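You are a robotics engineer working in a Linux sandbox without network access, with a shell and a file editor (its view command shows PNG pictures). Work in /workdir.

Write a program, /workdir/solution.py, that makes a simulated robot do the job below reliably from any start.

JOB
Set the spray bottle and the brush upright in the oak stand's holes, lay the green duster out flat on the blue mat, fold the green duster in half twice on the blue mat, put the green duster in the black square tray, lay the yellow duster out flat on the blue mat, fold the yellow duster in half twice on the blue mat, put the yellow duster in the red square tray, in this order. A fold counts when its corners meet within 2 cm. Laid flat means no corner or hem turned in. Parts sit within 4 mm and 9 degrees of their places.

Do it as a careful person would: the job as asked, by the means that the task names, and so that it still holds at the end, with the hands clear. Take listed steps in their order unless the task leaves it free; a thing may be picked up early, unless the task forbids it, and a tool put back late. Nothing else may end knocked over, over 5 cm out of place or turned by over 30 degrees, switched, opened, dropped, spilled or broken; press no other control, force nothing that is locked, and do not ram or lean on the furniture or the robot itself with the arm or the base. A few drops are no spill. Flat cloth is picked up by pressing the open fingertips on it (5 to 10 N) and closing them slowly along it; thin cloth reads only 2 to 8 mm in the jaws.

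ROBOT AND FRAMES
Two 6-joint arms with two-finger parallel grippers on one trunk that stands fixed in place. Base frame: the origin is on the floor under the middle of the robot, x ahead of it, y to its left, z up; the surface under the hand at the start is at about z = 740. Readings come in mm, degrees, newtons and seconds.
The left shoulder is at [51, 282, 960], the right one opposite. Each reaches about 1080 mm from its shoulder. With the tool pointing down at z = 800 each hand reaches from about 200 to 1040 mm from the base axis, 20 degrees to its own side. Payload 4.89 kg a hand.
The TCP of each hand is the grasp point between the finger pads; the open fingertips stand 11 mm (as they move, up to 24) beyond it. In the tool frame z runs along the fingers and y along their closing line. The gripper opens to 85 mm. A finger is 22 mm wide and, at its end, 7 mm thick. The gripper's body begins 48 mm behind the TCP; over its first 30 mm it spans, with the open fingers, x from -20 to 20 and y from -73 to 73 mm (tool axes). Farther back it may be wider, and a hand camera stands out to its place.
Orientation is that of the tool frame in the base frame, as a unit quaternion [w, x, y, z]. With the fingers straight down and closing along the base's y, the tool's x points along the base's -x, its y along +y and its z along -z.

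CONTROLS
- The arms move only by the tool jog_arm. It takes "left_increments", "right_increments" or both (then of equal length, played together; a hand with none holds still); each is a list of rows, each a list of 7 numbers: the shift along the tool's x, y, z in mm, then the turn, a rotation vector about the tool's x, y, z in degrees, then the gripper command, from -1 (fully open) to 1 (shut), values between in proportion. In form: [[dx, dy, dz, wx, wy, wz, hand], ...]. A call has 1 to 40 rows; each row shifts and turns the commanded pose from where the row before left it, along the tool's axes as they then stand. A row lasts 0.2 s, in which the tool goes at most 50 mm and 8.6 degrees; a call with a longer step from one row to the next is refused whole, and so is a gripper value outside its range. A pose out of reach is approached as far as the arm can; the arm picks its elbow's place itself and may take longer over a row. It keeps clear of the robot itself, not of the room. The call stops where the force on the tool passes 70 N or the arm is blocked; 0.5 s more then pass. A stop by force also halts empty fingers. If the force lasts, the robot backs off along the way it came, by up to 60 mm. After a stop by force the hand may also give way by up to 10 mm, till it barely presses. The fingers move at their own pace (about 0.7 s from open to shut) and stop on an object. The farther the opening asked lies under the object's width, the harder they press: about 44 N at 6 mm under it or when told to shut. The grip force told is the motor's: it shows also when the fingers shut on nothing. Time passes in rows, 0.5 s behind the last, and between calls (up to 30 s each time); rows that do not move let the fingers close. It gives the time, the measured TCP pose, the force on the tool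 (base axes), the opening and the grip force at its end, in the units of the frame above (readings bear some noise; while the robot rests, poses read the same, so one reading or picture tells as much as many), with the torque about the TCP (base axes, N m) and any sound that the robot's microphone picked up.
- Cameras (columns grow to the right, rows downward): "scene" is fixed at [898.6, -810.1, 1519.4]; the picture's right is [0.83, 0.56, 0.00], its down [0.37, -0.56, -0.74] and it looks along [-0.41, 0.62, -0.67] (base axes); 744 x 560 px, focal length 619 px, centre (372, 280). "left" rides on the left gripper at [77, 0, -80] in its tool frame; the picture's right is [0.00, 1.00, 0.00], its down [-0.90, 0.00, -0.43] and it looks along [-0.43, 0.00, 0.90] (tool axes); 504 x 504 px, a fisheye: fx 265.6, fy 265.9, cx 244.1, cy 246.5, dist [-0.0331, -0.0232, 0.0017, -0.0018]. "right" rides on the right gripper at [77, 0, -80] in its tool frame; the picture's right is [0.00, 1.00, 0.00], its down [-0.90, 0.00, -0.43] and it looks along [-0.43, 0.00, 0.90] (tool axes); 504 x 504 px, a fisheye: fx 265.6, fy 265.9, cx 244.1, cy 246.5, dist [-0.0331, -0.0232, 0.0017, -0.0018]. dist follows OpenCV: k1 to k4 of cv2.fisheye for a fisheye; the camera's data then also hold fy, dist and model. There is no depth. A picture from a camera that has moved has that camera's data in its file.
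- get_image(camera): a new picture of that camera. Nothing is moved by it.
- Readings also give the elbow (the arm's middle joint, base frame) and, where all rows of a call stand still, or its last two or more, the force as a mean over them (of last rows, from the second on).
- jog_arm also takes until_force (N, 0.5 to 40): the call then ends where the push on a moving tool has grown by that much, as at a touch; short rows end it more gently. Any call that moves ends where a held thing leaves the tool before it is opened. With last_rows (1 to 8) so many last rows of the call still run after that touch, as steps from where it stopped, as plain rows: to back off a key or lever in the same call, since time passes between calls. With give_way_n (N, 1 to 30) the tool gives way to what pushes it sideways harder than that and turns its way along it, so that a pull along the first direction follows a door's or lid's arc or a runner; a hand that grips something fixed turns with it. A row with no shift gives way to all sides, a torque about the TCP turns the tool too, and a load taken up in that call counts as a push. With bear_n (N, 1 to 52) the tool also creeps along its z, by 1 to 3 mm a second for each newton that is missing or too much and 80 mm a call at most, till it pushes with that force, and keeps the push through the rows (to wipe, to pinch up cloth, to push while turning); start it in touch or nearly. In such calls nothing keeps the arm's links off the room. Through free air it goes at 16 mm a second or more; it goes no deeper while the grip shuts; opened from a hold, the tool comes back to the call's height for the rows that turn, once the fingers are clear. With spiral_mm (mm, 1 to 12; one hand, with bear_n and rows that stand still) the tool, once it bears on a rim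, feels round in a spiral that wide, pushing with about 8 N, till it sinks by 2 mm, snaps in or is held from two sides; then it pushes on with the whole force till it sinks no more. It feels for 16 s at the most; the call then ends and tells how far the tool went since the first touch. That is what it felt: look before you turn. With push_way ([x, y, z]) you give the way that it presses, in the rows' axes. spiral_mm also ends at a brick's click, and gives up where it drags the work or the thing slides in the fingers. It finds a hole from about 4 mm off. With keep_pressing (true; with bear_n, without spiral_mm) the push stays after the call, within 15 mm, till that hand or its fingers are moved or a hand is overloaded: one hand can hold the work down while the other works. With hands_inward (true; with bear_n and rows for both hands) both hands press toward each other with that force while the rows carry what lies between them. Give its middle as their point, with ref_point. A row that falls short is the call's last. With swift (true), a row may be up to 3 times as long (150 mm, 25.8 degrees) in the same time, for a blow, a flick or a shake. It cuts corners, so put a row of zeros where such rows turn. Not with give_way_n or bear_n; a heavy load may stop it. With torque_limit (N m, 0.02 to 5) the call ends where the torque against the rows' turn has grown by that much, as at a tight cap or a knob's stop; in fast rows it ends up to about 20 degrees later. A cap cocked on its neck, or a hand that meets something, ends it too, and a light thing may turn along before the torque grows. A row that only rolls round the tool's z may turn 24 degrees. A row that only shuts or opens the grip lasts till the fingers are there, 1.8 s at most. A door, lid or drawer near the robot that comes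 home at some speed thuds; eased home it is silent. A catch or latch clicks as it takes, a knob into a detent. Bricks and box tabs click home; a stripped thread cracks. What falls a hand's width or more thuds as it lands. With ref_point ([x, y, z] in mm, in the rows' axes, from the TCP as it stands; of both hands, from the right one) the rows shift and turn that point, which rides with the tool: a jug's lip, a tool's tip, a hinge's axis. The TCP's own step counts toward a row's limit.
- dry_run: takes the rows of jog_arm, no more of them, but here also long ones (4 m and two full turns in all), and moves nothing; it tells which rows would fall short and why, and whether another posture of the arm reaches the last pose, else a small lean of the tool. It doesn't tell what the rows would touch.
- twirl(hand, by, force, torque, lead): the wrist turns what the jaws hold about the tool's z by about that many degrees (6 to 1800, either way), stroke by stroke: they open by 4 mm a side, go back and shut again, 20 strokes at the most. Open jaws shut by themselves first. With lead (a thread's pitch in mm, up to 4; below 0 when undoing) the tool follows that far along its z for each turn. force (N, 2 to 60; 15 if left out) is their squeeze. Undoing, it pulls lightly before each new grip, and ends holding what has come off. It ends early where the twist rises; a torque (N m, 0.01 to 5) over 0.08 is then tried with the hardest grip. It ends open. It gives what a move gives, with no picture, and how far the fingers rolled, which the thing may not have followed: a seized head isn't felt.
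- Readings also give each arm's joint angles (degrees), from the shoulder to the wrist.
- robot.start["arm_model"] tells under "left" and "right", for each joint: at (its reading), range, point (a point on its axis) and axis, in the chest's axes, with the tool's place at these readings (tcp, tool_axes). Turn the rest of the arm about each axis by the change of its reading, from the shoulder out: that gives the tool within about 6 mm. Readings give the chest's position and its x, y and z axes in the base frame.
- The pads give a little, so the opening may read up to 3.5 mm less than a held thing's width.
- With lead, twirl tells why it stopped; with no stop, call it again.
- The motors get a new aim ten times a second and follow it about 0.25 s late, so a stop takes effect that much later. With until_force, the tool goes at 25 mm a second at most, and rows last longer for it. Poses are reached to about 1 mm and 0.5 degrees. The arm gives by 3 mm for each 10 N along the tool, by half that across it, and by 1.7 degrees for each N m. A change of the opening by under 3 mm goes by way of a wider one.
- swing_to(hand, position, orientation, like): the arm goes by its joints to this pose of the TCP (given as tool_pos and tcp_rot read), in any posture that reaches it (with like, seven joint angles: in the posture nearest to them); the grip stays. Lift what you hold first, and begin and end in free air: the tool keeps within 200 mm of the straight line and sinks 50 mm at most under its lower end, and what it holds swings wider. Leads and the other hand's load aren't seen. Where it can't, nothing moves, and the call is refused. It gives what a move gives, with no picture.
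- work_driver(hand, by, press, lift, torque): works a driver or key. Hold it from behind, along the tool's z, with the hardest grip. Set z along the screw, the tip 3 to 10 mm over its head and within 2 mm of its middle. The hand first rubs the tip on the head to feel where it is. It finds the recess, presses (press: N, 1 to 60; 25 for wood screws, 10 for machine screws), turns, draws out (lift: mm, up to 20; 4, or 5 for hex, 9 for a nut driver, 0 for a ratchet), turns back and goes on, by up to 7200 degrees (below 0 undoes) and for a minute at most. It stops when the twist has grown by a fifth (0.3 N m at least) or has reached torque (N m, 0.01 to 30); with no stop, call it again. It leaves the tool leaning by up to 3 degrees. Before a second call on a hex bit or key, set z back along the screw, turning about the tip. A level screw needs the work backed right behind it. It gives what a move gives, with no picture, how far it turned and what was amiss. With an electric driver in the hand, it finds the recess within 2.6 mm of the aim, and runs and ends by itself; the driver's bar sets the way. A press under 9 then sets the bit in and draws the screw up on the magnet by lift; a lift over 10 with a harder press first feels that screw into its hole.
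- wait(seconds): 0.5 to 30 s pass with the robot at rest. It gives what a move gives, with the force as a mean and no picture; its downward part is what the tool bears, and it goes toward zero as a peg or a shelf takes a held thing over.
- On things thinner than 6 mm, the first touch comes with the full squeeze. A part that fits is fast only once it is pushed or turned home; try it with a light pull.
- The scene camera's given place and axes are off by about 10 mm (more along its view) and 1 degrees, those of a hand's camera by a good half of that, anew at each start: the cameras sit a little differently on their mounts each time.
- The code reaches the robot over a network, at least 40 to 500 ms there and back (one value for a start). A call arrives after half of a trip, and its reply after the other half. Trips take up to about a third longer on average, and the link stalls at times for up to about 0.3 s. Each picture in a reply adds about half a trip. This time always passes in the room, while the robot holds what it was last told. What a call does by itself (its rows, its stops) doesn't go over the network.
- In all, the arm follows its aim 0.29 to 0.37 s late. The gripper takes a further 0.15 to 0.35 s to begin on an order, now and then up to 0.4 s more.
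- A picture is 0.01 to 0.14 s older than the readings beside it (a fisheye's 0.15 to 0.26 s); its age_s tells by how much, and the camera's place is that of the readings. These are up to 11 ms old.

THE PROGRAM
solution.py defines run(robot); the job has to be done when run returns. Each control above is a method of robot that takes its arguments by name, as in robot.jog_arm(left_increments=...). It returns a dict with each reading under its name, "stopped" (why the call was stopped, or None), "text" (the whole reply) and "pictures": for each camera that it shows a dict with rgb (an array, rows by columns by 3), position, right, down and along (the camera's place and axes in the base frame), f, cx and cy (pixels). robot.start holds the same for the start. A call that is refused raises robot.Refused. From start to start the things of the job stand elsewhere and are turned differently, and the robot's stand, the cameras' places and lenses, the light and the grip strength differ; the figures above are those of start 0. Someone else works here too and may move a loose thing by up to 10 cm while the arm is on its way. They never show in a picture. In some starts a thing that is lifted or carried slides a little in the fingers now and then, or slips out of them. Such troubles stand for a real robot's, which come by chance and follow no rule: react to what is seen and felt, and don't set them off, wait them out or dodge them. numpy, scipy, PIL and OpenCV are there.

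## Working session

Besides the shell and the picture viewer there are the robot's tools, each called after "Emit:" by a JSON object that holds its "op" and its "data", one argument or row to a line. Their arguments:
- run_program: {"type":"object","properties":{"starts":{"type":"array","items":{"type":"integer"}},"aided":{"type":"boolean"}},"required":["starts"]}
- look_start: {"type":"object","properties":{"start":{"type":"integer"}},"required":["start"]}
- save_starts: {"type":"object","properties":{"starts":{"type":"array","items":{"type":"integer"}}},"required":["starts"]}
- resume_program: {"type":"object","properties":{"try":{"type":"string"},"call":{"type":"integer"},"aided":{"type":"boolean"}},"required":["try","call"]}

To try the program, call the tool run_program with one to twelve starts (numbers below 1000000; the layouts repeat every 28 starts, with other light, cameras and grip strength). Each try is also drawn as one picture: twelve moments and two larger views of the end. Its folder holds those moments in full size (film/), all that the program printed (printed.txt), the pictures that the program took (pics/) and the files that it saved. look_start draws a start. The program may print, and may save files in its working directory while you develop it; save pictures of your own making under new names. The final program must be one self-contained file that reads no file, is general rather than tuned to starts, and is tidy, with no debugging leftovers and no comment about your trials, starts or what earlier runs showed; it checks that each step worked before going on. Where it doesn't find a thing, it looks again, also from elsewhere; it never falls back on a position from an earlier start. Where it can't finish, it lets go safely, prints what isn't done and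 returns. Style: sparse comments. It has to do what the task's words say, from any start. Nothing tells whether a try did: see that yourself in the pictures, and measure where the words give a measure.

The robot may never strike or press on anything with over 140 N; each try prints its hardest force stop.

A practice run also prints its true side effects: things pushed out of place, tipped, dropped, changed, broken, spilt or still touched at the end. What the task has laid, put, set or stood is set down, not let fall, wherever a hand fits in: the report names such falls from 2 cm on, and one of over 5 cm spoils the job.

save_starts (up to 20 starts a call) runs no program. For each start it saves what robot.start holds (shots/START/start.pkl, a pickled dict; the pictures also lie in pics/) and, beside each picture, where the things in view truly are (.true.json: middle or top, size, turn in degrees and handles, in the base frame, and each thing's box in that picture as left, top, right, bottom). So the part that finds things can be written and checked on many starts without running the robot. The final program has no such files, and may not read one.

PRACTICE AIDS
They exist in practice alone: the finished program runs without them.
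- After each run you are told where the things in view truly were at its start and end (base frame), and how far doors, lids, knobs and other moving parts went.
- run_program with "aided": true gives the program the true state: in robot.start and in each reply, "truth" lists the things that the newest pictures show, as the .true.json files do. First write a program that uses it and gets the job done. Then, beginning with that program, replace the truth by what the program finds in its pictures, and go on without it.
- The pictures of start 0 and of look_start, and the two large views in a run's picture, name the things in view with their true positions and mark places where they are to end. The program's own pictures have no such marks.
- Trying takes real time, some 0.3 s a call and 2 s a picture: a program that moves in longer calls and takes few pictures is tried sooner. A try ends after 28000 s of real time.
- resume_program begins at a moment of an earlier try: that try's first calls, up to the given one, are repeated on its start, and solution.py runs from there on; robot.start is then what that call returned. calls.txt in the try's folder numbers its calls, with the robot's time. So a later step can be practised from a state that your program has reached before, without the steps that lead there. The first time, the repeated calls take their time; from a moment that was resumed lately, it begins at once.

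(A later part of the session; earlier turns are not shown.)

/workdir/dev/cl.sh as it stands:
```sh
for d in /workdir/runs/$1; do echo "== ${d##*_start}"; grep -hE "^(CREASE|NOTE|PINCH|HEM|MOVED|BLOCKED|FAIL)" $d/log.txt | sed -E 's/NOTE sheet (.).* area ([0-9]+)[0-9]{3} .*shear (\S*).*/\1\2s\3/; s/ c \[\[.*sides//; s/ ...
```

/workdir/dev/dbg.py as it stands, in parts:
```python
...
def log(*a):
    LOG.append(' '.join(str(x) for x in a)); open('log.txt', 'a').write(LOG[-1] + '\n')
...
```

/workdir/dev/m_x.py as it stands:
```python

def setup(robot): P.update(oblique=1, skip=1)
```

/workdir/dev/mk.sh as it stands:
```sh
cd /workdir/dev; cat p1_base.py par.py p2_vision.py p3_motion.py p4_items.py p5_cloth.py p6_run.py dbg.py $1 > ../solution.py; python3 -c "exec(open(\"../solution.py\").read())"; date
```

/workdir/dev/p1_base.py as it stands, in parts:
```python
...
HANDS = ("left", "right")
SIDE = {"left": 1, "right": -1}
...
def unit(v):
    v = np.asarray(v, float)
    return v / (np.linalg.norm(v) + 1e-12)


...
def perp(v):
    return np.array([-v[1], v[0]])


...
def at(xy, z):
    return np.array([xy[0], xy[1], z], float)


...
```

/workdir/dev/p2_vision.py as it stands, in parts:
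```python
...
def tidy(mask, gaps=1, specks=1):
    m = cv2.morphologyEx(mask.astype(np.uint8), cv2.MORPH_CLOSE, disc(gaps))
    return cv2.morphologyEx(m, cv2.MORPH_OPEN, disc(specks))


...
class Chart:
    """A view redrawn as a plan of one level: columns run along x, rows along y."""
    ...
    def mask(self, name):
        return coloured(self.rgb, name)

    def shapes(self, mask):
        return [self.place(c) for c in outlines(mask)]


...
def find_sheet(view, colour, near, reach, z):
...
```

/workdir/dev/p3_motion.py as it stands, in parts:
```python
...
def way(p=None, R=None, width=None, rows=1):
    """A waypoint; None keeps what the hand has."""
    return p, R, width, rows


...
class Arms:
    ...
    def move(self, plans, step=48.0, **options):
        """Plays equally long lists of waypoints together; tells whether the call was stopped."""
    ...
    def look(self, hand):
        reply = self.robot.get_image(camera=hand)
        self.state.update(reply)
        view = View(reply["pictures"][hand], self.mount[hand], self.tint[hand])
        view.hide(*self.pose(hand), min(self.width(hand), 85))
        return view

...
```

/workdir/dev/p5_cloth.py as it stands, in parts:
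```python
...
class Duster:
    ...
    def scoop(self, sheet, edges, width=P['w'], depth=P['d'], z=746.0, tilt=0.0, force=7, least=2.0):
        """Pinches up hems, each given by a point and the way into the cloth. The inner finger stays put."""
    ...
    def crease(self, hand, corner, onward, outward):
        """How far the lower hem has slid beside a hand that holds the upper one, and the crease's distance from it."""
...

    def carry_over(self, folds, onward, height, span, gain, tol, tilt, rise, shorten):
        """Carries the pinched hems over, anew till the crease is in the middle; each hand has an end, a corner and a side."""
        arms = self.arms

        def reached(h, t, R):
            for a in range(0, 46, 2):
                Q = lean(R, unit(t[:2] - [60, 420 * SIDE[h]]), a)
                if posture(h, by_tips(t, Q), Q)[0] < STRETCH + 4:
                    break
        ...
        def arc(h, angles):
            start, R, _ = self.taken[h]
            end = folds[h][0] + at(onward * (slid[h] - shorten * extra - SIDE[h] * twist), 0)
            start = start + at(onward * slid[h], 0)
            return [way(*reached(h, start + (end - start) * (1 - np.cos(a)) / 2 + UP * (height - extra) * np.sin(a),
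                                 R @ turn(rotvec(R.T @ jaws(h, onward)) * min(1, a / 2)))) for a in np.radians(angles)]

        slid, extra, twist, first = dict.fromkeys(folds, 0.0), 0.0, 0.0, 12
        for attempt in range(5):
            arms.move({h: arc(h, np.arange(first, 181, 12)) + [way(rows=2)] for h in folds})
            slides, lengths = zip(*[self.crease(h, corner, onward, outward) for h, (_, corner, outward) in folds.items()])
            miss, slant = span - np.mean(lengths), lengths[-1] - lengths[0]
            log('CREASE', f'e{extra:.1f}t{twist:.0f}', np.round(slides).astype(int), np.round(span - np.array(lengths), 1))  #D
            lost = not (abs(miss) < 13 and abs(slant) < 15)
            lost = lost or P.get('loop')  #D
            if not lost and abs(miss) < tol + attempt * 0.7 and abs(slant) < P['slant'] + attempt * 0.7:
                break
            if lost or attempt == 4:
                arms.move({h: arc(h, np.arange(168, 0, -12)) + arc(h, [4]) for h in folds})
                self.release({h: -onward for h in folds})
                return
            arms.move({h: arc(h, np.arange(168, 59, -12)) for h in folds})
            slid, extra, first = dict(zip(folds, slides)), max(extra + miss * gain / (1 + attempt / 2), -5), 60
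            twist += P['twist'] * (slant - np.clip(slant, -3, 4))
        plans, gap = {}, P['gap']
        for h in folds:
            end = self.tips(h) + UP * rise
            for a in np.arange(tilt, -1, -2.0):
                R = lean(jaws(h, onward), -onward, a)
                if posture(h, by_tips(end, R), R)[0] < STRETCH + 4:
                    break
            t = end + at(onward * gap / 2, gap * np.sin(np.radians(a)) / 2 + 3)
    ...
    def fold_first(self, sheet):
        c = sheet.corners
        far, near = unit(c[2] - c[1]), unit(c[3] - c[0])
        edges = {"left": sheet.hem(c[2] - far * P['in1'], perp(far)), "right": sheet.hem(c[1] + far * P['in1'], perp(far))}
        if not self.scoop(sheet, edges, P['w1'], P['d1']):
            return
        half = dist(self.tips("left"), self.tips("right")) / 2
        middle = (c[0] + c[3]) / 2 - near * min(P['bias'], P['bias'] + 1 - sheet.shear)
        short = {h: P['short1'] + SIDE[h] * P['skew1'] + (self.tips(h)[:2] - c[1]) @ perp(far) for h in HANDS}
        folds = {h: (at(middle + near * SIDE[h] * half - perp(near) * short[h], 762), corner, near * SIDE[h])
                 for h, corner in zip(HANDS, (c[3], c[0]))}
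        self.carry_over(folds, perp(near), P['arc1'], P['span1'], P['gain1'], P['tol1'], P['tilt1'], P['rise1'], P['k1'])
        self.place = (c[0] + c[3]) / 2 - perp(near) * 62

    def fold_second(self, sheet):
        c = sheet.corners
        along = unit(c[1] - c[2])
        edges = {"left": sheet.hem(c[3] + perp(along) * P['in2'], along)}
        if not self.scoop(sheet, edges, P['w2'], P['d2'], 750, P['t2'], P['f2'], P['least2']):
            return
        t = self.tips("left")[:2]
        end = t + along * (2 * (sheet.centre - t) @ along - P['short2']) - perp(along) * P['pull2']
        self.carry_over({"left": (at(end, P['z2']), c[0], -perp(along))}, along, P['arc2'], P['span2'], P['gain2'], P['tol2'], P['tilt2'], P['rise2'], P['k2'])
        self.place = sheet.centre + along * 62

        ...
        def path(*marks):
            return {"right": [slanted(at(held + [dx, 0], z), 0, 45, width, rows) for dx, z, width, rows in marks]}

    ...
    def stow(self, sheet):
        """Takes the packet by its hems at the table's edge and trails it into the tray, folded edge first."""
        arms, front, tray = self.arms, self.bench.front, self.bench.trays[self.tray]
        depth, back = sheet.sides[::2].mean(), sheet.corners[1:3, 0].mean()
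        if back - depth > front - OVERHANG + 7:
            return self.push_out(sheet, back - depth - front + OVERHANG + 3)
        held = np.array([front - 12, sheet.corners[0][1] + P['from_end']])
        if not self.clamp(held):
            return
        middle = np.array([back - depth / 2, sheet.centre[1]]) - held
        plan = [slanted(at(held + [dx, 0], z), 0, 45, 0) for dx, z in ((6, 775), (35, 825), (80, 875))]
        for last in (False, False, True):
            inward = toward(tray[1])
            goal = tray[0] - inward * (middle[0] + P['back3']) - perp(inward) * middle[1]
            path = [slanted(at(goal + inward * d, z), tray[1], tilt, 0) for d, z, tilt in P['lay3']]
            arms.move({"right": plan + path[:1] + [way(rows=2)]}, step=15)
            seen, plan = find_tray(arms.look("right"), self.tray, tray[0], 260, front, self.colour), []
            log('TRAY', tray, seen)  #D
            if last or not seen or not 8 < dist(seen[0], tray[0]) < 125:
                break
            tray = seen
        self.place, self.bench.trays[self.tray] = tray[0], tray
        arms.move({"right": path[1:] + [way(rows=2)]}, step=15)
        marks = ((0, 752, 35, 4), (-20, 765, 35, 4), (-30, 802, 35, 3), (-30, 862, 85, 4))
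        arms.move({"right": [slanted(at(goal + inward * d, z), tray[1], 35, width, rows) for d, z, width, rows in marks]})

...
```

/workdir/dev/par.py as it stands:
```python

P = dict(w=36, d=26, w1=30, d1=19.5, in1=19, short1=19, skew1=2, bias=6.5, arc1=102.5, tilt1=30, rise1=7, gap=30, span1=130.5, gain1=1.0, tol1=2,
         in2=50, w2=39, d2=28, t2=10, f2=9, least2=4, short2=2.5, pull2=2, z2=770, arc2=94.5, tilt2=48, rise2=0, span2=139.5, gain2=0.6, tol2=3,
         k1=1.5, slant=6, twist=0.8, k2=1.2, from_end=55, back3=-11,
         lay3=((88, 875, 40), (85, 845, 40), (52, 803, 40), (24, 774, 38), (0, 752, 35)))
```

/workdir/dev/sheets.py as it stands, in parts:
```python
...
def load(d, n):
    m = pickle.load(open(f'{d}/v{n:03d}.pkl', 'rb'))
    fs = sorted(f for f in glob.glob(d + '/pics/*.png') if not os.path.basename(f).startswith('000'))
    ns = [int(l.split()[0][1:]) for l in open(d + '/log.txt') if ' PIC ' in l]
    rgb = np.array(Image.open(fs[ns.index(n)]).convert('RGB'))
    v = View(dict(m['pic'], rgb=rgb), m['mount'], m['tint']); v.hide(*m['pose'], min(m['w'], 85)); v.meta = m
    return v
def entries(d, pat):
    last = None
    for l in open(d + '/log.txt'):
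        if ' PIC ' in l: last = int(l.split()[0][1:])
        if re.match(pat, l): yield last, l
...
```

View /workdir/v/m.png

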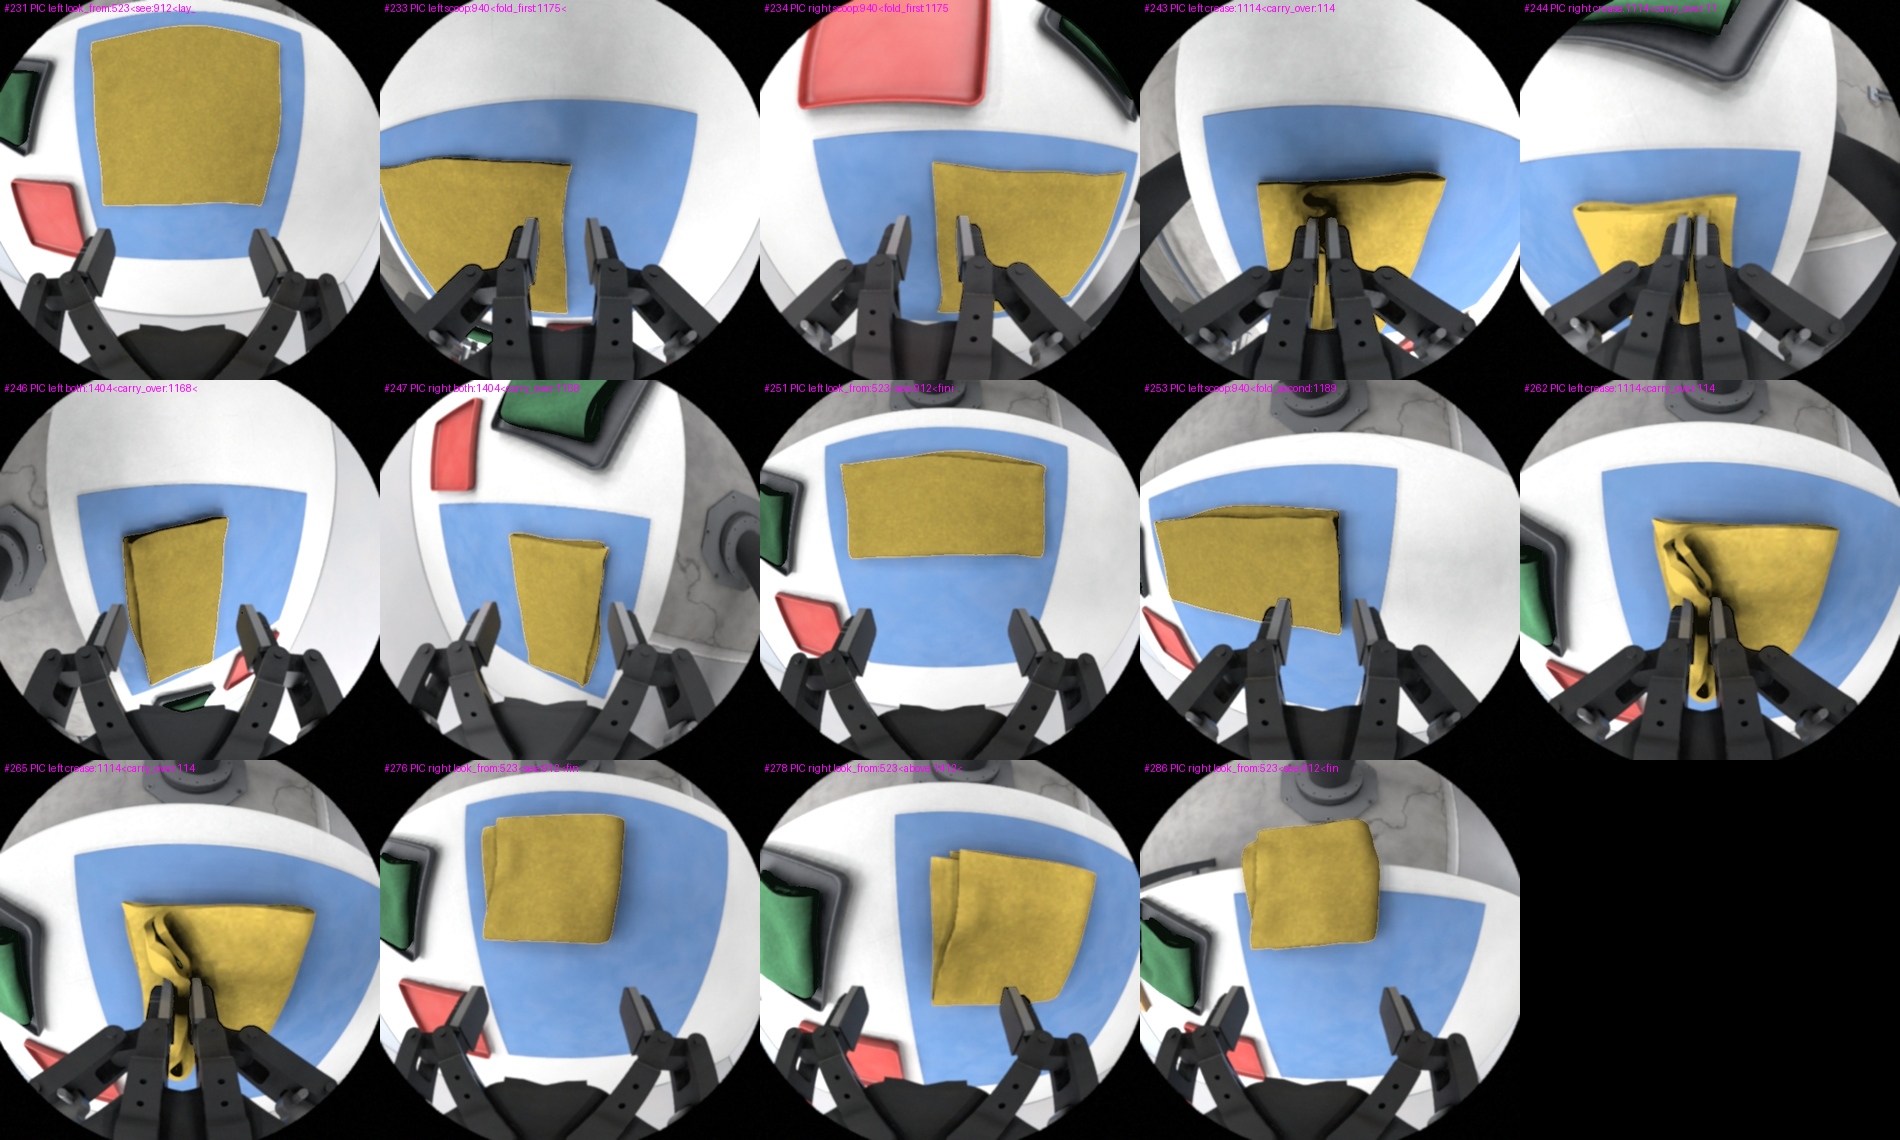

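```bash
cd /workdir/dev && cat > lat.py <<'E'
from sheets import *
G={'036':{38:(8,11),39:(6,13),40:(16,6),41:(6,7),42:(18,16),43:(8,11),44:(11,7),45:(20,11)},
'037':{38:(6,10),39:(10,8),40:(2,12),42:(7,7),44:(8,14),45:(7,8)},
'038':{28:(17,12),31:(9,15),33:(17,11),35:(11,8),39:(14,13),40:(24,7),43:(8,5),45:(20,14)},
'039':{28:(17,27),33:(13,10),35:(8,10),40:(16,7),43:(12,15),45:(15,9)}}
def side(v,col,corner,onward,outward,lo,hi,z=746):
    ch=Chart(v,corner-onward*60,130,z,0.5); rim=np.vstack(ch.shapes(tidy(ch.mask(col),2,6)))
    ahead,out=(rim-corner)@onward,(rim-corner)@outward
    hem=np.percentile(ahead[(out>-22)&(abs(ahead)<40)],95)
    m=out[(ahead>hem+lo)&(ahead<hem+hi)&(abs(out)<22)]
    return np.percentile(m,75) if len(m) else np.nan
rows=[]
for r in G:
  for s in G[r]:
    d=f'/workdir/runs/{r}_start{s}'; rec={}
    for n,l in entries(d,r'NOTE sheet|SHOT out2|#\d+ PIC \w+ crease.*fold_first|CREASE|NOTE fold1|#\d+ PIC \w+ scoop.*fold_first'):
        if l.startswith('NOTE sheet'):
            col=l.split()[2]; c=np.array(eval(re.search(r' c (\[\[.*?\]\])', l).group(1)),float); R=rec[col]=dict(c=c,shear=float(l.split('shear')[1].split()[0]),n0=n)
        elif l.startswith('NOTE'): R['f1']=n
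        elif l[0]=='#': R[('c' if 'crease' in l else 's')+l.split()[2]]=n
        elif l[0]=='S': R['o'+l.split()[2]]=n
        elif 'f1' not in R: R['cr']=l
    for k,col in enumerate(('green','yellow')):
        R=rec[col]; sh=find_sheet(load(d,R['n0']),col,R['c'].mean(0),420,745); c=sh.corners; near=unit(c[3]-c[0]); far=unit(c[2]-c[1]); on=perp(near); o={}
        for h,cn,cf in (('left',c[3],c[2]),('right',c[0],c[1])):
            v=load(d,R['c'+h]); o['h'+h]=side(v,col,cn,on,near*SIDE[h],-10,-3); p,Q=v.meta['pose']; o['t'+h]=((p+Q[:,2]*24)[:2]-cn)@near*SIDE[h]
            o['r'+h]=side(load(d,R['o'+h]),col,cn,on,near*SIDE[h],-22,-5,748)
            o['f'+h]=side(load(d,R['s'+h]),col,cf,-perp(far),far*SIDE[h],-22,-5)
        m=[float(x) for x in re.findall(r'\[(.*?)\]',R['cr'])[1].split()]
        rows.append([G[r][s][k],k,R['shear'],m[0]-m[1],sh.sides[3]-sh.sides[1]]+[o[a+h] for a in 'fhtr' for h in HANDS])
        print(r,s,col[0],' '.join(f'{x:5.1f}' for x in rows[-1]))
np.save('lat.npy',rows)
E
echo "          G     col  shear  d   near-far  fL    fR    hL    hR    tL    tR    rL    rR"; python3 lat.py
```

```text
          G     col  shear  d   near-far  fL    fR    hL    hR    tL    tR    rL    rR
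036 38 g   8.0   0.0  -1.0   1.9  -1.0  -1.2  -1.5   2.3   0.2 -23.4 -11.6   2.4   5.1
036 38 y  11.0   1.0  -3.0  -2.9   3.5   2.4  -1.0   2.8  -1.8 -29.9 -15.4   2.8  -0.8
036 39 g   6.0   0.0  -2.0   5.0   3.0  -1.7  -1.9  -2.7   0.7 -28.6 -13.7  -2.2   7.2
036 39 y  13.0   1.0  -7.0  -4.2   8.0   1.0  -0.4   1.3  -0.3 -28.8 -17.7   1.3   0.4
036 40 g  16.0   0.0  -3.0   2.1   2.0  -1.3  -2.7  -2.0   2.5 -26.1 -13.9  -2.0   2.5
036 40 y   6.0   1.0  -6.0  -2.4   3.5   0.8  -2.3   3.7  -2.2 -27.5 -15.5   3.7  -1.2
036 41 g   6.0   0.0  -1.0   1.3   1.5  -2.4  -0.3  -0.7   0.8 -26.2 -13.7  -0.2   5.8
036 41 y   7.0   1.0  -3.0  -1.5   8.0   0.8   0.2   0.8   0.7 -28.9 -16.1   1.3   1.7
036 42 g  18.0   0.0  -2.0   3.8   4.0   0.1  -1.8  -1.5   1.5 -26.7 -15.6  -1.4   2.4
036 42 y  16.0   1.0  -6.0  -1.7  -1.0   4.2  -2.1  -1.2   4.2 -25.7 -14.1  -0.3   3.9
036 43 g   8.0   0.0  -3.0   3.9   3.5  -0.8  -0.4  -0.7   0.3 -28.4 -14.5   0.3   3.3
036 43 y  11.0   1.0  -7.0  -4.6   4.5   3.6   0.0   3.4   0.3 -28.0 -13.6   3.5   1.2
036 44 g  11.0   0.0  -2.0  -4.8   2.0  -2.1  -1.8  -4.3   2.6 -27.3 -14.2  -4.2   3.1
036 44 y   7.0   1.0  -5.0  -1.0   5.0   2.2   0.2   2.7  -0.2 -29.2 -15.1   2.2  -0.2
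036 45 g  20.0   0.0  -1.0   8.7   1.2   0.8  -2.2   0.6  -0.7 -27.1 -12.6   1.2   1.7
036 45 y  11.0   1.0  -4.0  -2.0   5.5   1.9  -0.2   0.2  -0.2 -28.6 -17.0   0.7   1.1
037 38 g   6.0   0.0  -2.0   3.6  -0.0  -1.9  -2.1   0.4  -0.4 -25.0 -13.6   0.4   3.6
037 38 y  10.0   1.0  -5.0   1.7   6.0   1.6  -2.0   2.5  -1.5 -26.8 -13.9   2.5   0.5
037 39 g  10.0   0.0  -3.0   1.1   2.5  -3.3  -1.7  -3.7   1.7 -27.8 -14.8  -3.2   4.2
037 39 y   8.0   1.0  -4.0   3.0  10.5   1.1   0.7   0.8  -0.8 -33.5 -16.7   0.8   0.2
037 40 g   2.0   0.0  -3.0  10.9   3.0  -0.4  -1.2   1.1  -0.0 -29.7 -14.6   1.6   5.0
037 40 y  12.0   1.0  -3.0  -1.0   7.5   1.9   0.1   1.6  -1.6 -29.1 -17.7   1.6  -1.0
037 42 g   7.0   0.0  -1.0   7.0   5.0  -0.6  -0.6  -1.5   1.6 -29.4 -15.0  -1.3   6.5
037 42 y   7.0   1.0  -9.0  -1.6   5.9   0.8   0.1  -0.4   3.1 -28.7 -15.6  -0.3   2.5
037 44 g   8.0   0.0  -3.0   2.4   2.0  -1.3  -1.6  -0.3   1.0 -26.7 -15.3   0.1   4.3
037 44 y  14.0   1.0  -3.0   3.0   4.5   1.6  -0.1   1.7  -0.2 -28.5 -13.4   0.7   0.3
037 45 g   7.0   0.0  -3.0   9.2   0.5  -1.2  -2.8   1.8   1.0 -26.9 -13.2   2.9   5.0
037 45 y   8.0   1.0  -5.0  -3.8   3.5   2.9  -1.1  -0.9   0.5 -26.2 -14.5  -0.8   1.0
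038 28 g  17.0   0.0   0.0   3.5   7.0  -0.2   3.0   0.5   0.1 -22.3 -22.7   1.2  -0.3
038 28 y  12.0   1.0  -9.0  -0.8   8.8   2.7   1.3   0.5   4.1 -27.9 -18.3   0.1   3.6
038 31 g   9.0   0.0  -2.0   2.9   3.5  -1.0  -0.6   0.7   0.8 -27.6 -15.0   0.8   4.8
038 31 y  15.0   1.0  -3.0   0.8   8.0   1.8   0.8   4.1  -0.3 -25.0 -19.9   4.2   1.8
038 33 g  17.0   0.0  -3.0  -1.2   2.4  -1.1   0.6   0.5   1.8 -25.9 -15.1   0.9   3.0
038 33 y  11.0   1.0  -4.0  -0.3   6.9   1.3  -1.1   0.9   1.8 -29.6 -15.0   0.9   1.3
038 35 g  11.0   0.0  -0.0  -0.1   3.0  -1.2  -1.3  -0.5   1.5 -28.8 -14.6  -0.0   4.5
038 35 y   8.0   1.0  -6.0  -0.5   4.0   2.2  -0.3   1.3   0.7 -28.0 -15.6   0.8   4.1
038 39 g  14.0   0.0  -1.0  -3.9   1.0  -2.9  -2.2  -5.3   1.3 -28.5 -12.0  -5.3   3.3
038 39 y  13.0   1.0  -4.0   0.6   6.9   0.9  -0.5   1.4  -0.8 -24.9 -19.3   0.8   0.6
038 40 g  24.0   0.0  -3.0   1.1  -0.2   0.9  -0.2   0.4  -0.2 -22.1 -25.8   1.4  -0.3
038 40 y   7.0   1.0  -7.0  -2.2  10.2   2.0   0.7  -0.4  -1.2 -35.4 -12.8  -0.1   1.9
038 43 g   8.0   0.0  -3.0   0.9   3.0  -1.5  -1.1  -0.8   1.9 -27.7 -13.6  -0.3   5.9
038 43 y   5.0   1.0  -4.0   3.0   1.0   1.9  -2.9   2.1   2.9 -27.0 -12.4   3.0   3.3
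038 45 g  20.0   0.0  -0.0   0.9   3.4  -0.0  -0.8  -0.4   0.4 -19.1 -22.8   1.9  -0.5
038 45 y  14.0   1.0  -5.0  -1.2   2.9   1.4  -1.2   0.9   0.9 -25.8 -15.5   1.0   2.0
039 28 g  17.0   0.0  -2.0   7.6   3.8  -1.4  -1.4   1.2  -1.4 -27.9 -13.1   1.8   1.2
039 28 y  27.0   1.0  -6.0   1.0   6.5   2.7   1.3  -0.6   2.1 -27.0 -15.5   0.4   1.1
039 33 g  13.0   0.0  -0.0   3.9   2.2   1.4  -0.6   0.4   1.2 -27.0 -13.5   1.0   3.7
039 33 y  10.0   1.0  -2.0  -0.2   6.9   1.3  -0.4   1.0  -1.8 -28.8 -15.2   1.6   2.1
039 35 g   8.0   0.0  -1.0  -1.0   2.0  -2.7  -1.8  -1.8   2.3 -28.0 -14.2  -1.3   5.3
039 35 y  10.0   1.0  -5.0   2.6   5.4   1.3   0.0   1.1  -0.1 -27.9 -14.2   1.6   3.9
039 40 g  16.0   0.0  -4.0   1.0  -2.0  -1.6  -2.1  -1.7  -1.1 -24.6 -11.9  -1.2   2.7
039 40 y   7.0   1.0  -4.0  -3.8   5.0   1.6  -0.5  -0.0   0.7 -29.2 -15.3   0.4   1.2
039 43 g  12.0   0.0  -2.0   1.4   3.0  -0.5  -0.9  -1.9   1.5 -29.7 -13.3  -1.5   5.9
039 43 y  15.0   1.0  -5.0  -1.1   2.9   1.2  -1.4   2.7  -0.8 -26.7 -14.5   3.7  -0.8
039 45 g  15.0   0.0  -0.0   4.8   2.4   0.1  -1.7  -0.2   1.0 -28.8 -17.0   0.4   1.1
039 45 y   9.0   1.0  -4.0   2.6   4.9   0.5  -1.9   1.5  -0.3 -27.5 -15.0   2.3   0.2
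```

```bash
cd /workdir/dev && python3 - <<'E'
s=open('p5_cloth.py').read()
s=s.replace("""            end = folds[h][0] + at(onward * (slid[h] - shorten * extra - SIDE[h] * twist), 0)
""","""            end = folds[h][0] + at(onward * (slid[h] - shorten * extra - SIDE[h] * twist) - perp(onward) * twist, 0)
""")
s=s.replace("abs(slant) < P['slant'] + attempt * 0.7","abs(slant - 2) < P['slant'] + attempt * 0.7")
s=s.replace("np.clip(slant, -3, 4)","np.clip(slant, -3, 7)")
s=s.replace("abs(slant) < 15)","abs(slant) < 18)")
open('p5_cloth.py','w').write(s)
p=open('par.py').read()
p=p.replace("slant=6, twist=0.8,","slant=7, twist=0.6,").replace("bias=6.5","bias=10.5").replace("span2=139.5","span2=140.5")
open('par.py','w').write(p)
E
sed -i 's/oblique=1/oblique=2/' m_x.py; sh mk.sh m_x.py
```

```text
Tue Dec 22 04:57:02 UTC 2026
```

Emit:
{"op": "run_program", "data": {
  "starts": [40,45,43,28,33,35,42,39]
}}

```text
start 40: the program ran to its end; ended at 501 s after 239 calls; force stops 0; side effects: none; picture: runs/040_start40/film.png
truly, at the start (base frame, mm): oak stand middle [897.0, -408.0, 756.0], turned 159.0 degrees; spray bottle middle [737.0, -453.0, 790.0], turned -26.0 degrees; dusting brush middle [661.0, -470.0, 780.0], turned 59.0 degrees; green duster middle [615.0, 381.0, 751.0]; blue mat top [735.0, 45.0, 742.0], turned -90.0 degrees; duster tray black top [616.0, -261.0, 744.0], turned -87.0 degrees; yellow duster middle [874.0, 402.0, 753.0]; duster tray red top [870.0, -240.0, 744.0], turned -78.0 degrees; square tray middle [616.0, -261.0, 750.0], turned -87.0 degrees; square tray middle [870.0, -240.0, 750.0], turned -78.0 degrees
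truly, at the end (base frame, mm): oak stand middle [897.0, -408.0, 756.0], turned 159.0 degrees; spray bottle middle [737.0, -453.0, 790.0], turned -26.0 degrees; dusting brush middle [661.0, -470.0, 780.0], turned 59.0 degrees; green duster middle [619.0, -259.0, 757.0]; blue mat top [735.0, 45.0, 742.0], turned -90.0 degrees; duster tray black top [616.0, -261.0, 744.0], turned -87.0 degrees; yellow duster middle [865.0, -239.0, 758.0]; duster tray red top [870.0, -240.0, 744.0], turned -78.0 degrees; square tray middle [616.0, -261.0, 750.0], turned -87.0 degrees

start 45: the program ran to its end; ended at 540 s after 230 calls; force stops 0; side effects: none; picture: runs/040_start45/film.png
truly, at the start (base frame, mm): oak stand middle [716.0, -435.0, 756.0], turned 93.0 degrees; spray bottle middle [530.0, -473.0, 790.0], turned -49.0 degrees; dusting brush middle [637.0, -410.0, 780.0], turned 148.0 degrees; green duster middle [569.0, 412.0, 751.0]; blue mat top [685.0, 45.0, 742.0], turned -90.0 degrees; duster tray black top [573.0, -245.0, 744.0], turned -81.0 degrees; yellow duster middle [836.0, 399.0, 753.0]; duster tray red top [780.0, -235.0, 744.0], turned -90.0 degrees; square tray middle [573.0, -245.0, 750.0], turned -81.0 degrees; square tray middle [780.0, -235.0, 750.0], turned -90.0 degrees
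truly, at the end (base frame, mm): oak stand middle [716.0, -435.0, 756.0], turned 93.0 degrees; spray bottle middle [530.0, -473.0, 790.0], turned -49.0 degrees; dusting brush middle [637.0, -410.0, 780.0], turned 148.0 degrees; green duster middle [575.0, -243.0, 757.0]; blue mat top [685.0, 45.0, 742.0], turned -90.0 degrees; duster tray black top [573.0, -245.0, 744.0], turned -81.0 degrees; yellow duster middle [782.0, -233.0, 757.0]; duster tray red top [780.0, -235.0, 744.0], turned -90.0 degrees; square tray middle [573.0, -245.0, 750.0], turned -81.0 degrees

start 43: the program ran to its end; ended at 520 s after 238 calls; force stops 0; side effects: none; picture: runs/040_start43/film.png
truly, at the start (base frame, mm): oak stand middle [844.0, -474.0, 756.0], turned -24.0 degrees; spray bottle middle [530.0, -463.0, 790.0], turned 12.0 degrees; dusting brush middle [616.0, -480.0, 780.0], turned 95.0 degrees; green duster middle [623.0, 338.0, 751.0]; blue mat top [735.0, -5.0, 742.0], turned -90.0 degrees; duster tray black top [617.0, -329.0, 744.0], turned -92.0 degrees; yellow duster middle [895.0, 297.0, 753.0]; duster tray red top [855.0, -305.0, 744.0], turned -96.0 degrees; square tray middle [617.0, -329.0, 750.0], turned -92.0 degrees; square tray middle [855.0, -305.0, 750.0], turned -96.0 degrees
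truly, at the end (base frame, mm): oak stand middle [844.0, -474.0, 756.0], turned -24.0 degrees; spray bottle middle [530.0, -463.0, 790.0], turned 12.0 degrees; dusting brush middle [616.0, -480.0, 780.0], turned 95.0 degrees; green duster middle [616.0, -328.0, 758.0]; blue mat top [735.0, -5.0, 742.0], turned -90.0 degrees; duster tray black top [617.0, -329.0, 744.0], turned -92.0 degrees; yellow duster middle [856.0, -305.0, 760.0]; duster tray red top [854.0, -305.0, 744.0], turned -96.0 degrees; square tray middle [617.0, -329.0, 750.0], turned -92.0 degrees

start 28: the program ran to its end; ended at 571 s after 281 calls; force stops 0; side effects: none; picture: runs/040_start28/film.png
truly, at the start (base frame, mm): oak stand middle [600.0, -470.0, 756.0], turned 178.0 degrees; spray bottle middle [474.0, -480.0, 790.0], turned -56.0 degrees; dusting brush middle [416.0, -438.0, 780.0], turned -108.0 degrees; green duster middle [512.0, 360.0, 751.0]; blue mat top [635.0, 45.0, 742.0], turned -90.0 degrees; duster tray black top [513.0, -275.0, 744.0], turned -26.0 degrees; yellow duster middle [791.0, 385.0, 753.0]; duster tray red top [757.0, -238.0, 744.0], turned -95.0 degrees; square tray middle [513.0, -275.0, 750.0], turned -26.0 degrees; square tray middle [757.0, -238.0, 750.0], turned -95.0 degrees
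truly, at the end (base frame, mm): oak stand middle [600.0, -470.0, 756.0], turned 178.0 degrees; spray bottle middle [474.0, -480.0, 790.0], turned -56.0 degrees; dusting brush middle [416.0, -438.0, 780.0], turned -108.0 degrees; green duster middle [518.0, -271.0, 761.0]; blue mat top [635.0, 45.0, 742.0], turned -90.0 degrees; duster tray black top [513.0, -275.0, 744.0], turned -26.0 degrees; yellow duster middle [749.0, -237.0, 760.0]; duster tray red top [757.0, -238.0, 744.0], turned -95.0 degrees; square tray middle [513.0, -275.0, 750.0], turned -26.0 degrees

start 33: the program ran to its end; ended at 584 s after 270 calls; force stops 0; side effects: none; picture: runs/040_start33/film.png
truly, at the start (base frame, mm): oak stand middle [559.0, -497.0, 756.0], turned 85.0 degrees; spray bottle middle [799.0, -458.0, 790.0], turned 27.0 degrees; dusting brush middle [659.0, -470.0, 780.0], turned -172.0 degrees; green duster middle [558.0, 307.0, 751.0]; blue mat top [685.0, -5.0, 742.0], turned -90.0 degrees; duster tray black top [565.0, -316.0, 744.0], turned -98.0 degrees; yellow duster middle [822.0, 361.0, 753.0]; duster tray red top [780.0, -290.0, 744.0], turned -92.0 degrees
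truly, at the end (base frame, mm): oak stand middle [559.0, -497.0, 756.0], turned 85.0 degrees; spray bottle middle [799.0, -458.0, 790.0], turned 27.0 degrees; dusting brush middle [659.0, -470.0, 780.0], turned -172.0 degrees; green duster middle [565.0, -313.0, 760.0]; blue mat top [685.0, -5.0, 742.0], turned -90.0 degrees; duster tray black top [565.0, -316.0, 744.0], turned -98.0 degrees; yellow duster middle [783.0, -289.0, 760.0]; duster tray red top [780.0, -290.0, 744.0], turned -92.0 degrees; square tray middle [565.0, -316.0, 750.0], turned -98.0 degrees

start 35: the program ran to its end; ended at 416 s after 202 calls; force stops 0; side effects: none; picture: runs/040_start35/film.png
truly, at the start (base frame, mm): oak stand middle [687.0, -396.0, 756.0], turned 169.0 degrees; spray bottle middle [885.0, -476.0, 790.0], turned 158.0 degrees; dusting brush middle [790.0, -460.0, 780.0], turned -69.0 degrees; green duster middle [675.0, 397.0, 751.0]; blue mat top [785.0, 45.0, 742.0], turned -90.0 degrees; duster tray black top [692.0, -232.0, 744.0], turned -88.0 degrees; yellow duster middle [906.0, 411.0, 753.0]; duster tray red top [913.0, -264.0, 744.0], turned -79.0 degrees; square tray middle [692.0, -232.0, 750.0], turned -88.0 degrees
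truly, at the end (base frame, mm): oak stand middle [687.0, -396.0, 756.0], turned 169.0 degrees; spray bottle middle [885.0, -476.0, 790.0], turned 158.0 degrees; dusting brush middle [790.0, -460.0, 780.0], turned -69.0 degrees; green duster middle [695.0, -230.0, 757.0]; blue mat top [785.0, 45.0, 742.0], turned -90.0 degrees; duster tray black top [692.0, -232.0, 744.0], turned -88.0 degrees; yellow duster middle [913.0, -262.0, 757.0]; duster tray red top [913.0, -264.0, 744.0], turned -79.0 degrees

start 42: the program ran to its end; ended at 475 s after 237 calls; force stops 0; side effects: none; picture: runs/040_start42/film.png
truly, at the start (base frame, mm): oak stand middle [619.0, -449.0, 756.0], turned 133.0 degrees; spray bottle middle [473.0, -461.0, 790.0], turned -116.0 degrees; dusting brush middle [468.0, -389.0, 780.0], turned 56.0 degrees; green duster middle [513.0, 365.0, 751.0]; blue mat top [635.0, 45.0, 742.0], turned -90.0 degrees; duster tray black top [540.0, -229.0, 744.0], turned -90.0 degrees; yellow duster middle [780.0, 429.0, 753.0]; duster tray red top [760.0, -260.0, 744.0], turned -103.0 degrees; square tray middle [760.0, -260.0, 750.0], turned -103.0 degrees; square tray middle [540.0, -229.0, 750.0], turned -90.0 degrees
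truly, at the end (base frame, mm): oak stand middle [619.0, -449.0, 756.0], turned 133.0 degrees; spray bottle middle [473.0, -461.0, 790.0], turned -116.0 degrees; dusting brush middle [468.0, -389.0, 780.0], turned 56.0 degrees; green duster middle [540.0, -230.0, 757.0]; blue mat top [635.0, 45.0, 742.0], turned -90.0 degrees; duster tray black top [540.0, -229.0, 744.0], turned -90.0 degrees; yellow duster middle [765.0, -262.0, 760.0]; duster tray red top [760.0, -260.0, 744.0], turned -103.0 degrees; square tray middle [540.0, -229.0, 750.0], turned -90.0 degrees

start 39: the program ran to its end; ended at 418 s after 204 calls; force stops 0; side effects: none; picture: runs/040_start39/film.png
truly, at the start (base frame, mm): oak stand middle [729.0, -476.0, 756.0], turned 117.0 degrees; spray bottle middle [560.0, -429.0, 790.0], turned -120.0 degrees; dusting brush middle [627.0, -462.0, 780.0], turned 83.0 degrees; green duster middle [578.0, 353.0, 751.0]; blue mat top [685.0, 45.0, 742.0], turned -90.0 degrees; duster tray black top [586.0, -242.0, 744.0], turned -92.0 degrees; yellow duster middle [827.0, 439.0, 753.0]; duster tray red top [781.0, -253.0, 744.0], turned -86.0 degrees; square tray middle [781.0, -253.0, 750.0], turned -86.0 degrees; square tray middle [586.0, -242.0, 750.0], turned -92.0 degrees
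truly, at the end (base frame, mm): oak stand middle [729.0, -476.0, 756.0], turned 117.0 degrees; spray bottle middle [560.0, -429.0, 790.0], turned -120.0 degrees; dusting brush middle [627.0, -462.0, 780.0], turned 83.0 degrees; green duster middle [589.0, -242.0, 757.0]; blue mat top [685.0, 45.0, 742.0], turned -90.0 degrees; duster tray black top [586.0, -242.0, 744.0], turned -92.0 degrees; yellow duster middle [785.0, -253.0, 758.0]; duster tray red top [781.0, -253.0, 744.0], turned -86.0 degrees; square tray middle [586.0, -242.0, 750.0], turned -92.0 degrees
```

```bash
cd /workdir/dev && python3 o2.py '040*'; sh cl.sh '040*' | sed -E 's/\|p\[[0-9.,]*\]//g'
```

```text
== 28
g48s-3|MOVED|g48s-3|g64s0|BLOCKED stopped in row 3 (left hand): the held thing left the tool; the commanded pose is now the measured one|fold1 [245 245 249 249] A627 |g65s-2|e0.0t0 [-8 14] [12.5 4.9]|e8.7t0 [-8 7] [11 0.1]|e12.4t3 [-8 6] [1.3 -3.4]|fold1 [125 271 122 250] A328 |e0.0t0 [5] [-2.5]|fold2 [123 135 128 129] A169 |pushed [124 134 123 115] A162  stow [133 138 132 118] A176 
y45s-9|MOVED|y45s-9|y53s12|y64s8|y64s-9|y65s1|e0.0t0 [-11 0] [3.6 -2.7]|fold1 [120 271 129 254] A338 |e0.0t0 [-4] [-3.8]|e-2.3t0 [-6] [-3.7]|fold2 [125 136 118 136] A174 |pushed [122 138 114 122] A162  stow [123 138 131 110] A172 
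== 33
g49s-3|MOVED|g49s-3|g65s-2|BLOCKED stopped in row 3 (left hand): the held thing left the tool; the commanded pose is now the measured one|fold1 [244 250 247 250] A630 |g65s-4|e0.0t0 [-5 3] [9 0.1]|e4.6t1 [-4 3] [1.9 -4.5]|fold1 [114 272 118 261] A333 |e0.0t0 [-8] [-7.1]|e-4.2t0 [-10] [-6.2]|e-5.0t0 [-12] [-6.1]|e-5.0t0 [-13] [-5.6]|e-5.0t0 [-15] [-5.6]|fold2 [121 133 129 136] A171 |pushed [121 134 124 124] A164  stow [129 139 129 120] A177 
y46s-9|MOVED|y46s-9|y56s6|y66s4|y65s-5|e0.0t0 [-3 -2] [0.4 -2.4]|fold1 [125 268 128 258] A331 |e0.0t0 [-4] [0.5]|fold2 [124 137 129 130] A173 |pushed [121 136 125 119] A165  stow [128 137 131 116] A173 
== 35
g49s-3|g66s-3|e0.0t0 [-5 -4] [2.5 -1.5]|fold1 [120 267 117 268] A332 |e0.0t0 [-3] [-8.3]|e-5.0t0 [-3] [-6.2]|e-5.0t0 [-3] [-5.3]|e-5.0t0 [-3] [-5.8]|e-5.0t0 [-3] [-5.3]|fold2 [123 136 129 135] A174 |pushed [123 137 128 124] A170  stow [128 136 137 131] A184 
y45s-10|y62s-3|y64s-4|e0.0t0 [-2 -3] [2.5 0.4]|fold1 [116 267 129 256] A327 |e0.0t0 [-2] [0.8]|fold2 [125 139 130 130] A173 |pushed [122 136 130 124] A170  stow [127 138 132 128] A178 
== 39
g49s-3|g65s-2|e0.0t0 [-4 -3] [7.3 -2.4]|e2.5t2 [-5 -3] [1.4 -2]|fold1 [119 268 121 268] A333 |e0.0t0 [-3] [1.5]|fold2 [125 140 131 133] A177 |pushed [123 138 130 125] A173  stow [127 140 135 130] A185 
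y45s-12|y62s-2|y65s-5|e0.0t0 [-2 -3] [6.8 10.5]|e8.6t-0 [-2 -3] [0.4 2.2]|fold1 [122 268 129 260] A329 |e0.0t0 [-7] [-0.1]|fold2 [125 139 132 129] A175 |pushed [127 138 131 122] A171  stow [128 136 133 120] A175 
== 40
g48s-3|MOVED|g49s-3|g65s-4|g66s-2|e0.0t0 [-13 -6] [7.5 -1.5]|e3.0t1 [-9 -6] [-0.5 -5.5]|e1.0t1 [-8 -7] [4.5 -6.6]|e0.5t4 [-8 -6] [1.5 -3.5]|fold1 [121 267 127 260] A332 |e0.0t0 [-4] [5.4]|e3.2t0 [-3] [-3]|fold2 [126 133 133 130] A173 |pushed [128 132 132 125] A171  stow [131 138 139 130] A186 
y45s-10|y62s-1|y64s-6|e0.0t0 [-2 -3] [5.5 0.5]|e3.0t0 [-2 -5] [5.3 1.5]|e5.3t0 [-2 -4] [4.1 0.5]|fold1 [114 268 130 260] A331 |e0.0t0 [-5] [3.5]|e2.1t0 [-4] [-2]|fold2 [129 136 131 130] A173 |pushed [124 134 130 125] A169  stow [129 136 133 130] A176 
== 42
g49s-2|g65s-2|e0.0t0 [-4 -3] [6.2 -3.9]|e1.1t2 [-4 -3] [2 -2.4]|fold1 [120 267 121 266] A333 |e0.0t0 [-2] [5.3]|e3.2t0 [-1] [2.4]|fold2 [126 138 131 133] A176 |pushed [124 136 129 125] A171  stow [128 141 136 132] A186 
y45s-11|MOVED|y45s-12|y54s13|y65s6|y65s-5|e0.0t0 [-5 0] [3.5 -0.9]|fold1 [121 266 118 263] A328 |e0.0t0 [2] [-0.5]|fold2 [118 140 131 136] A176 |pushed [119 139 127 119] A164  stow [124 136 131 117] A172 
== 43
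g49s-3|g66s-3|e0.0t0 [-9 -3] [0.4 -2.4]|fold1 [120 263 120 267] A331 |e0.0t0 [-7] [-6.7]|e-4.0t0 [-7] [-3.9]|e-5.0t0 [-6] [-4.5]|e-5.0t0 [-6] [-4.5]|fold2 [129 133 128 135] A173 |pushed [128 131 126 128] A167  stow [134 137 132 134] A183 
y45s-13|MOVED|y45s-13|y64s-5|y65s2|y66s-5|e0.0t0 [-1 -4] [2.4 -1.4]|fold1 [125 268 129 259] A331 |e0.0t0 [-2] [1.4]|fold2 [124 137 128 132] A173 |pushed [120 136 126 118] A165  stow [126 137 130 116] A174 
== 45
g49s-3|MOVED|g49s-3|g63s9|g66s-1|e0.0t0 [-2 -1] [0.5 -4.8]|e-2.2t0 [0 -1] [5.4 -5.3]|e-2.2t2 [-1 -2] [3.4 -2.4]|fold1 [119 269 130 258] A334 |e0.0t0 [-4] [-5.4]|e-3.2t0 [-3] [-5.4]|e-5.0t0 [-3] [-2.3]|fold2 [123 140 130 133] A176 |pushed [121 138 129 122] A168  stow [126 141 134 129] A184 
y45s-9|y62s-2|y65s-4|e0.0t0 [-2 -2] [-1.5 -1.5]|fold1 [122 268 125 261] A333 |e0.0t0 [-7] [0.1]|fold2 [128 130 131 130] A173 |pushed [135 129 131 118] A170  stow [128 131 137 132] A180 
```

View /workdir/v/m.png

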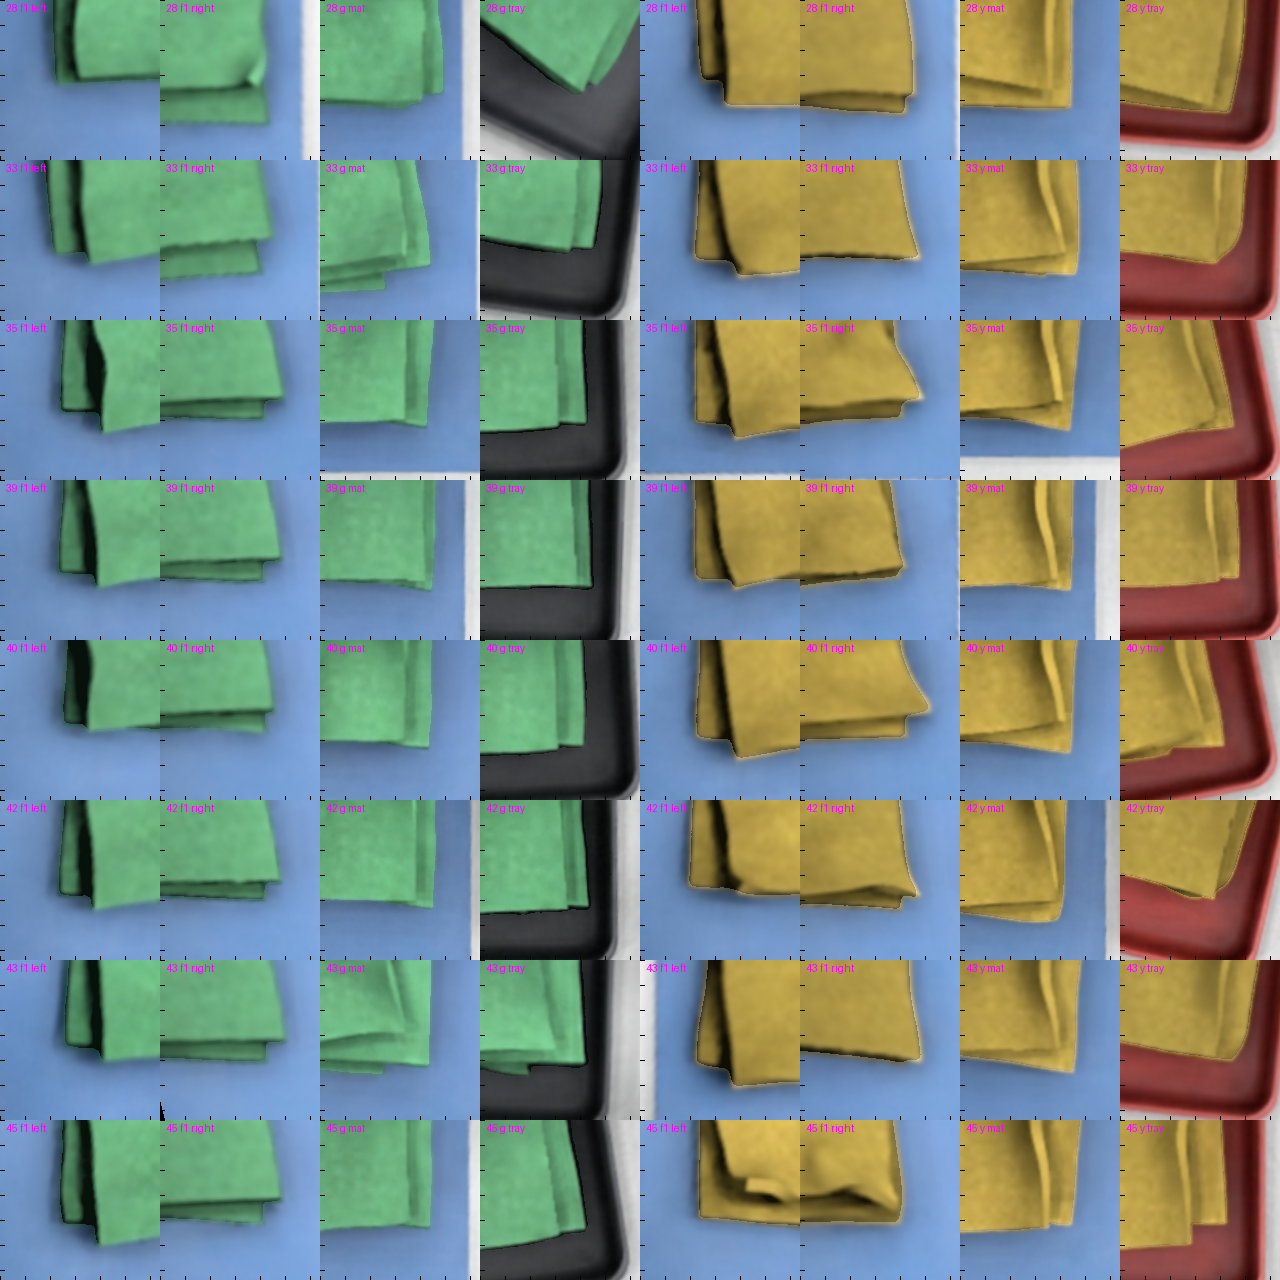

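```bash
cd /workdir/dev && python3 - <<'E'
s=open('p5_cloth.py').read()
s=s.replace("""        arms.move({"right": path[1:] + [way(rows=2)]}, step=15)
""","""        for w in path[1:] if P.get('film') else []: arms.move({"right": [w, way(rows=1)]}, step=15); arms.look('right'); log('LAY')  #D
        arms.move({"right": path[1 + 4 * P.get('film', 0):] + [way(rows=2)]}, step=15)
""")
s=s.replace("""        middle = np.array([back - depth / 2, sheet.centre[1]]) - held
""","""        if P.get('film'): arms.look('right'); log('LAY')  #D
        middle = np.array([back - depth / 2, sheet.centre[1]]) - held
""")
s=s.replace("def carry_over(self, folds, onward, height, span, gain, tol, tilt, rise, shorten):","def carry_over(self, folds, onward, height, span, gain, tol, tilt, rise, shorten, least):")
s=s.replace("P['k1'])","P['k1'], -5)").replace("P['k2'])","P['k2'], P['low2'])")
s=s.replace("""            if not lost and abs(miss) < tol + attempt * 0.7 and""","""            miss = max(miss, least - extra)
            if not lost and abs(miss) < tol + attempt * 0.7 and""")
s=s.replace("max(extra + miss * gain / (1 + attempt / 2), -5)","extra + miss * gain / (1 + attempt / 2)")
open('p5_cloth.py','w').write(s)
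p=open('par.py').read()
p=p.replace("bias=10.5","bias=9").replace("k2=1.2","k2=1.2, low2=0")
open('par.py','w').write(p)
E
sed -n '/def carry_over/,/plans, gap/p' p5_cloth.py | tail -20
sed -i 's/oblique=2/oblique=1, film=1/' m_x.py; sh mk.sh m_x.py
```

```text
        slid, extra, twist, first = dict.fromkeys(folds, 0.0), 0.0, 0.0, 12
        for attempt in range(5):
            arms.move({h: arc(h, np.arange(first, 181, 12)) + [way(rows=2)] for h in folds})
            slides, lengths = zip(*[self.crease(h, corner, onward, outward) for h, (_, corner, outward) in folds.items()])
            miss, slant = span - np.mean(lengths), lengths[-1] - lengths[0]
            log('CREASE', f'e{extra:.1f}t{twist:.0f}', np.round(slides).astype(int), np.round(span - np.array(lengths), 1))  #D
            lost = not (abs(miss) < 13 and abs(slant) < 18)
            lost = lost or P.get('loop')  #D
            miss = max(miss, least - extra)
            if not lost and abs(miss) < tol + attempt * 0.7 and abs(slant - 2) < P['slant'] + attempt * 0.7:
                break
            if lost or attempt == 4:
                arms.move({h: arc(h, np.arange(168, 0, -12)) + arc(h, [4]) for h in folds})
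                self.release({h: -onward for h in folds})
                return
            arms.move({h: arc(h, np.arange(168, 59, -12)) for h in folds})
            slid, extra, first = dict(zip(folds, slides)), extra + miss * gain / (1 + attempt / 2), 60
            twist += P['twist'] * (slant - np.clip(slant, -3, 7))
        plans, gap = {}, P['gap']
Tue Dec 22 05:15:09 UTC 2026
```

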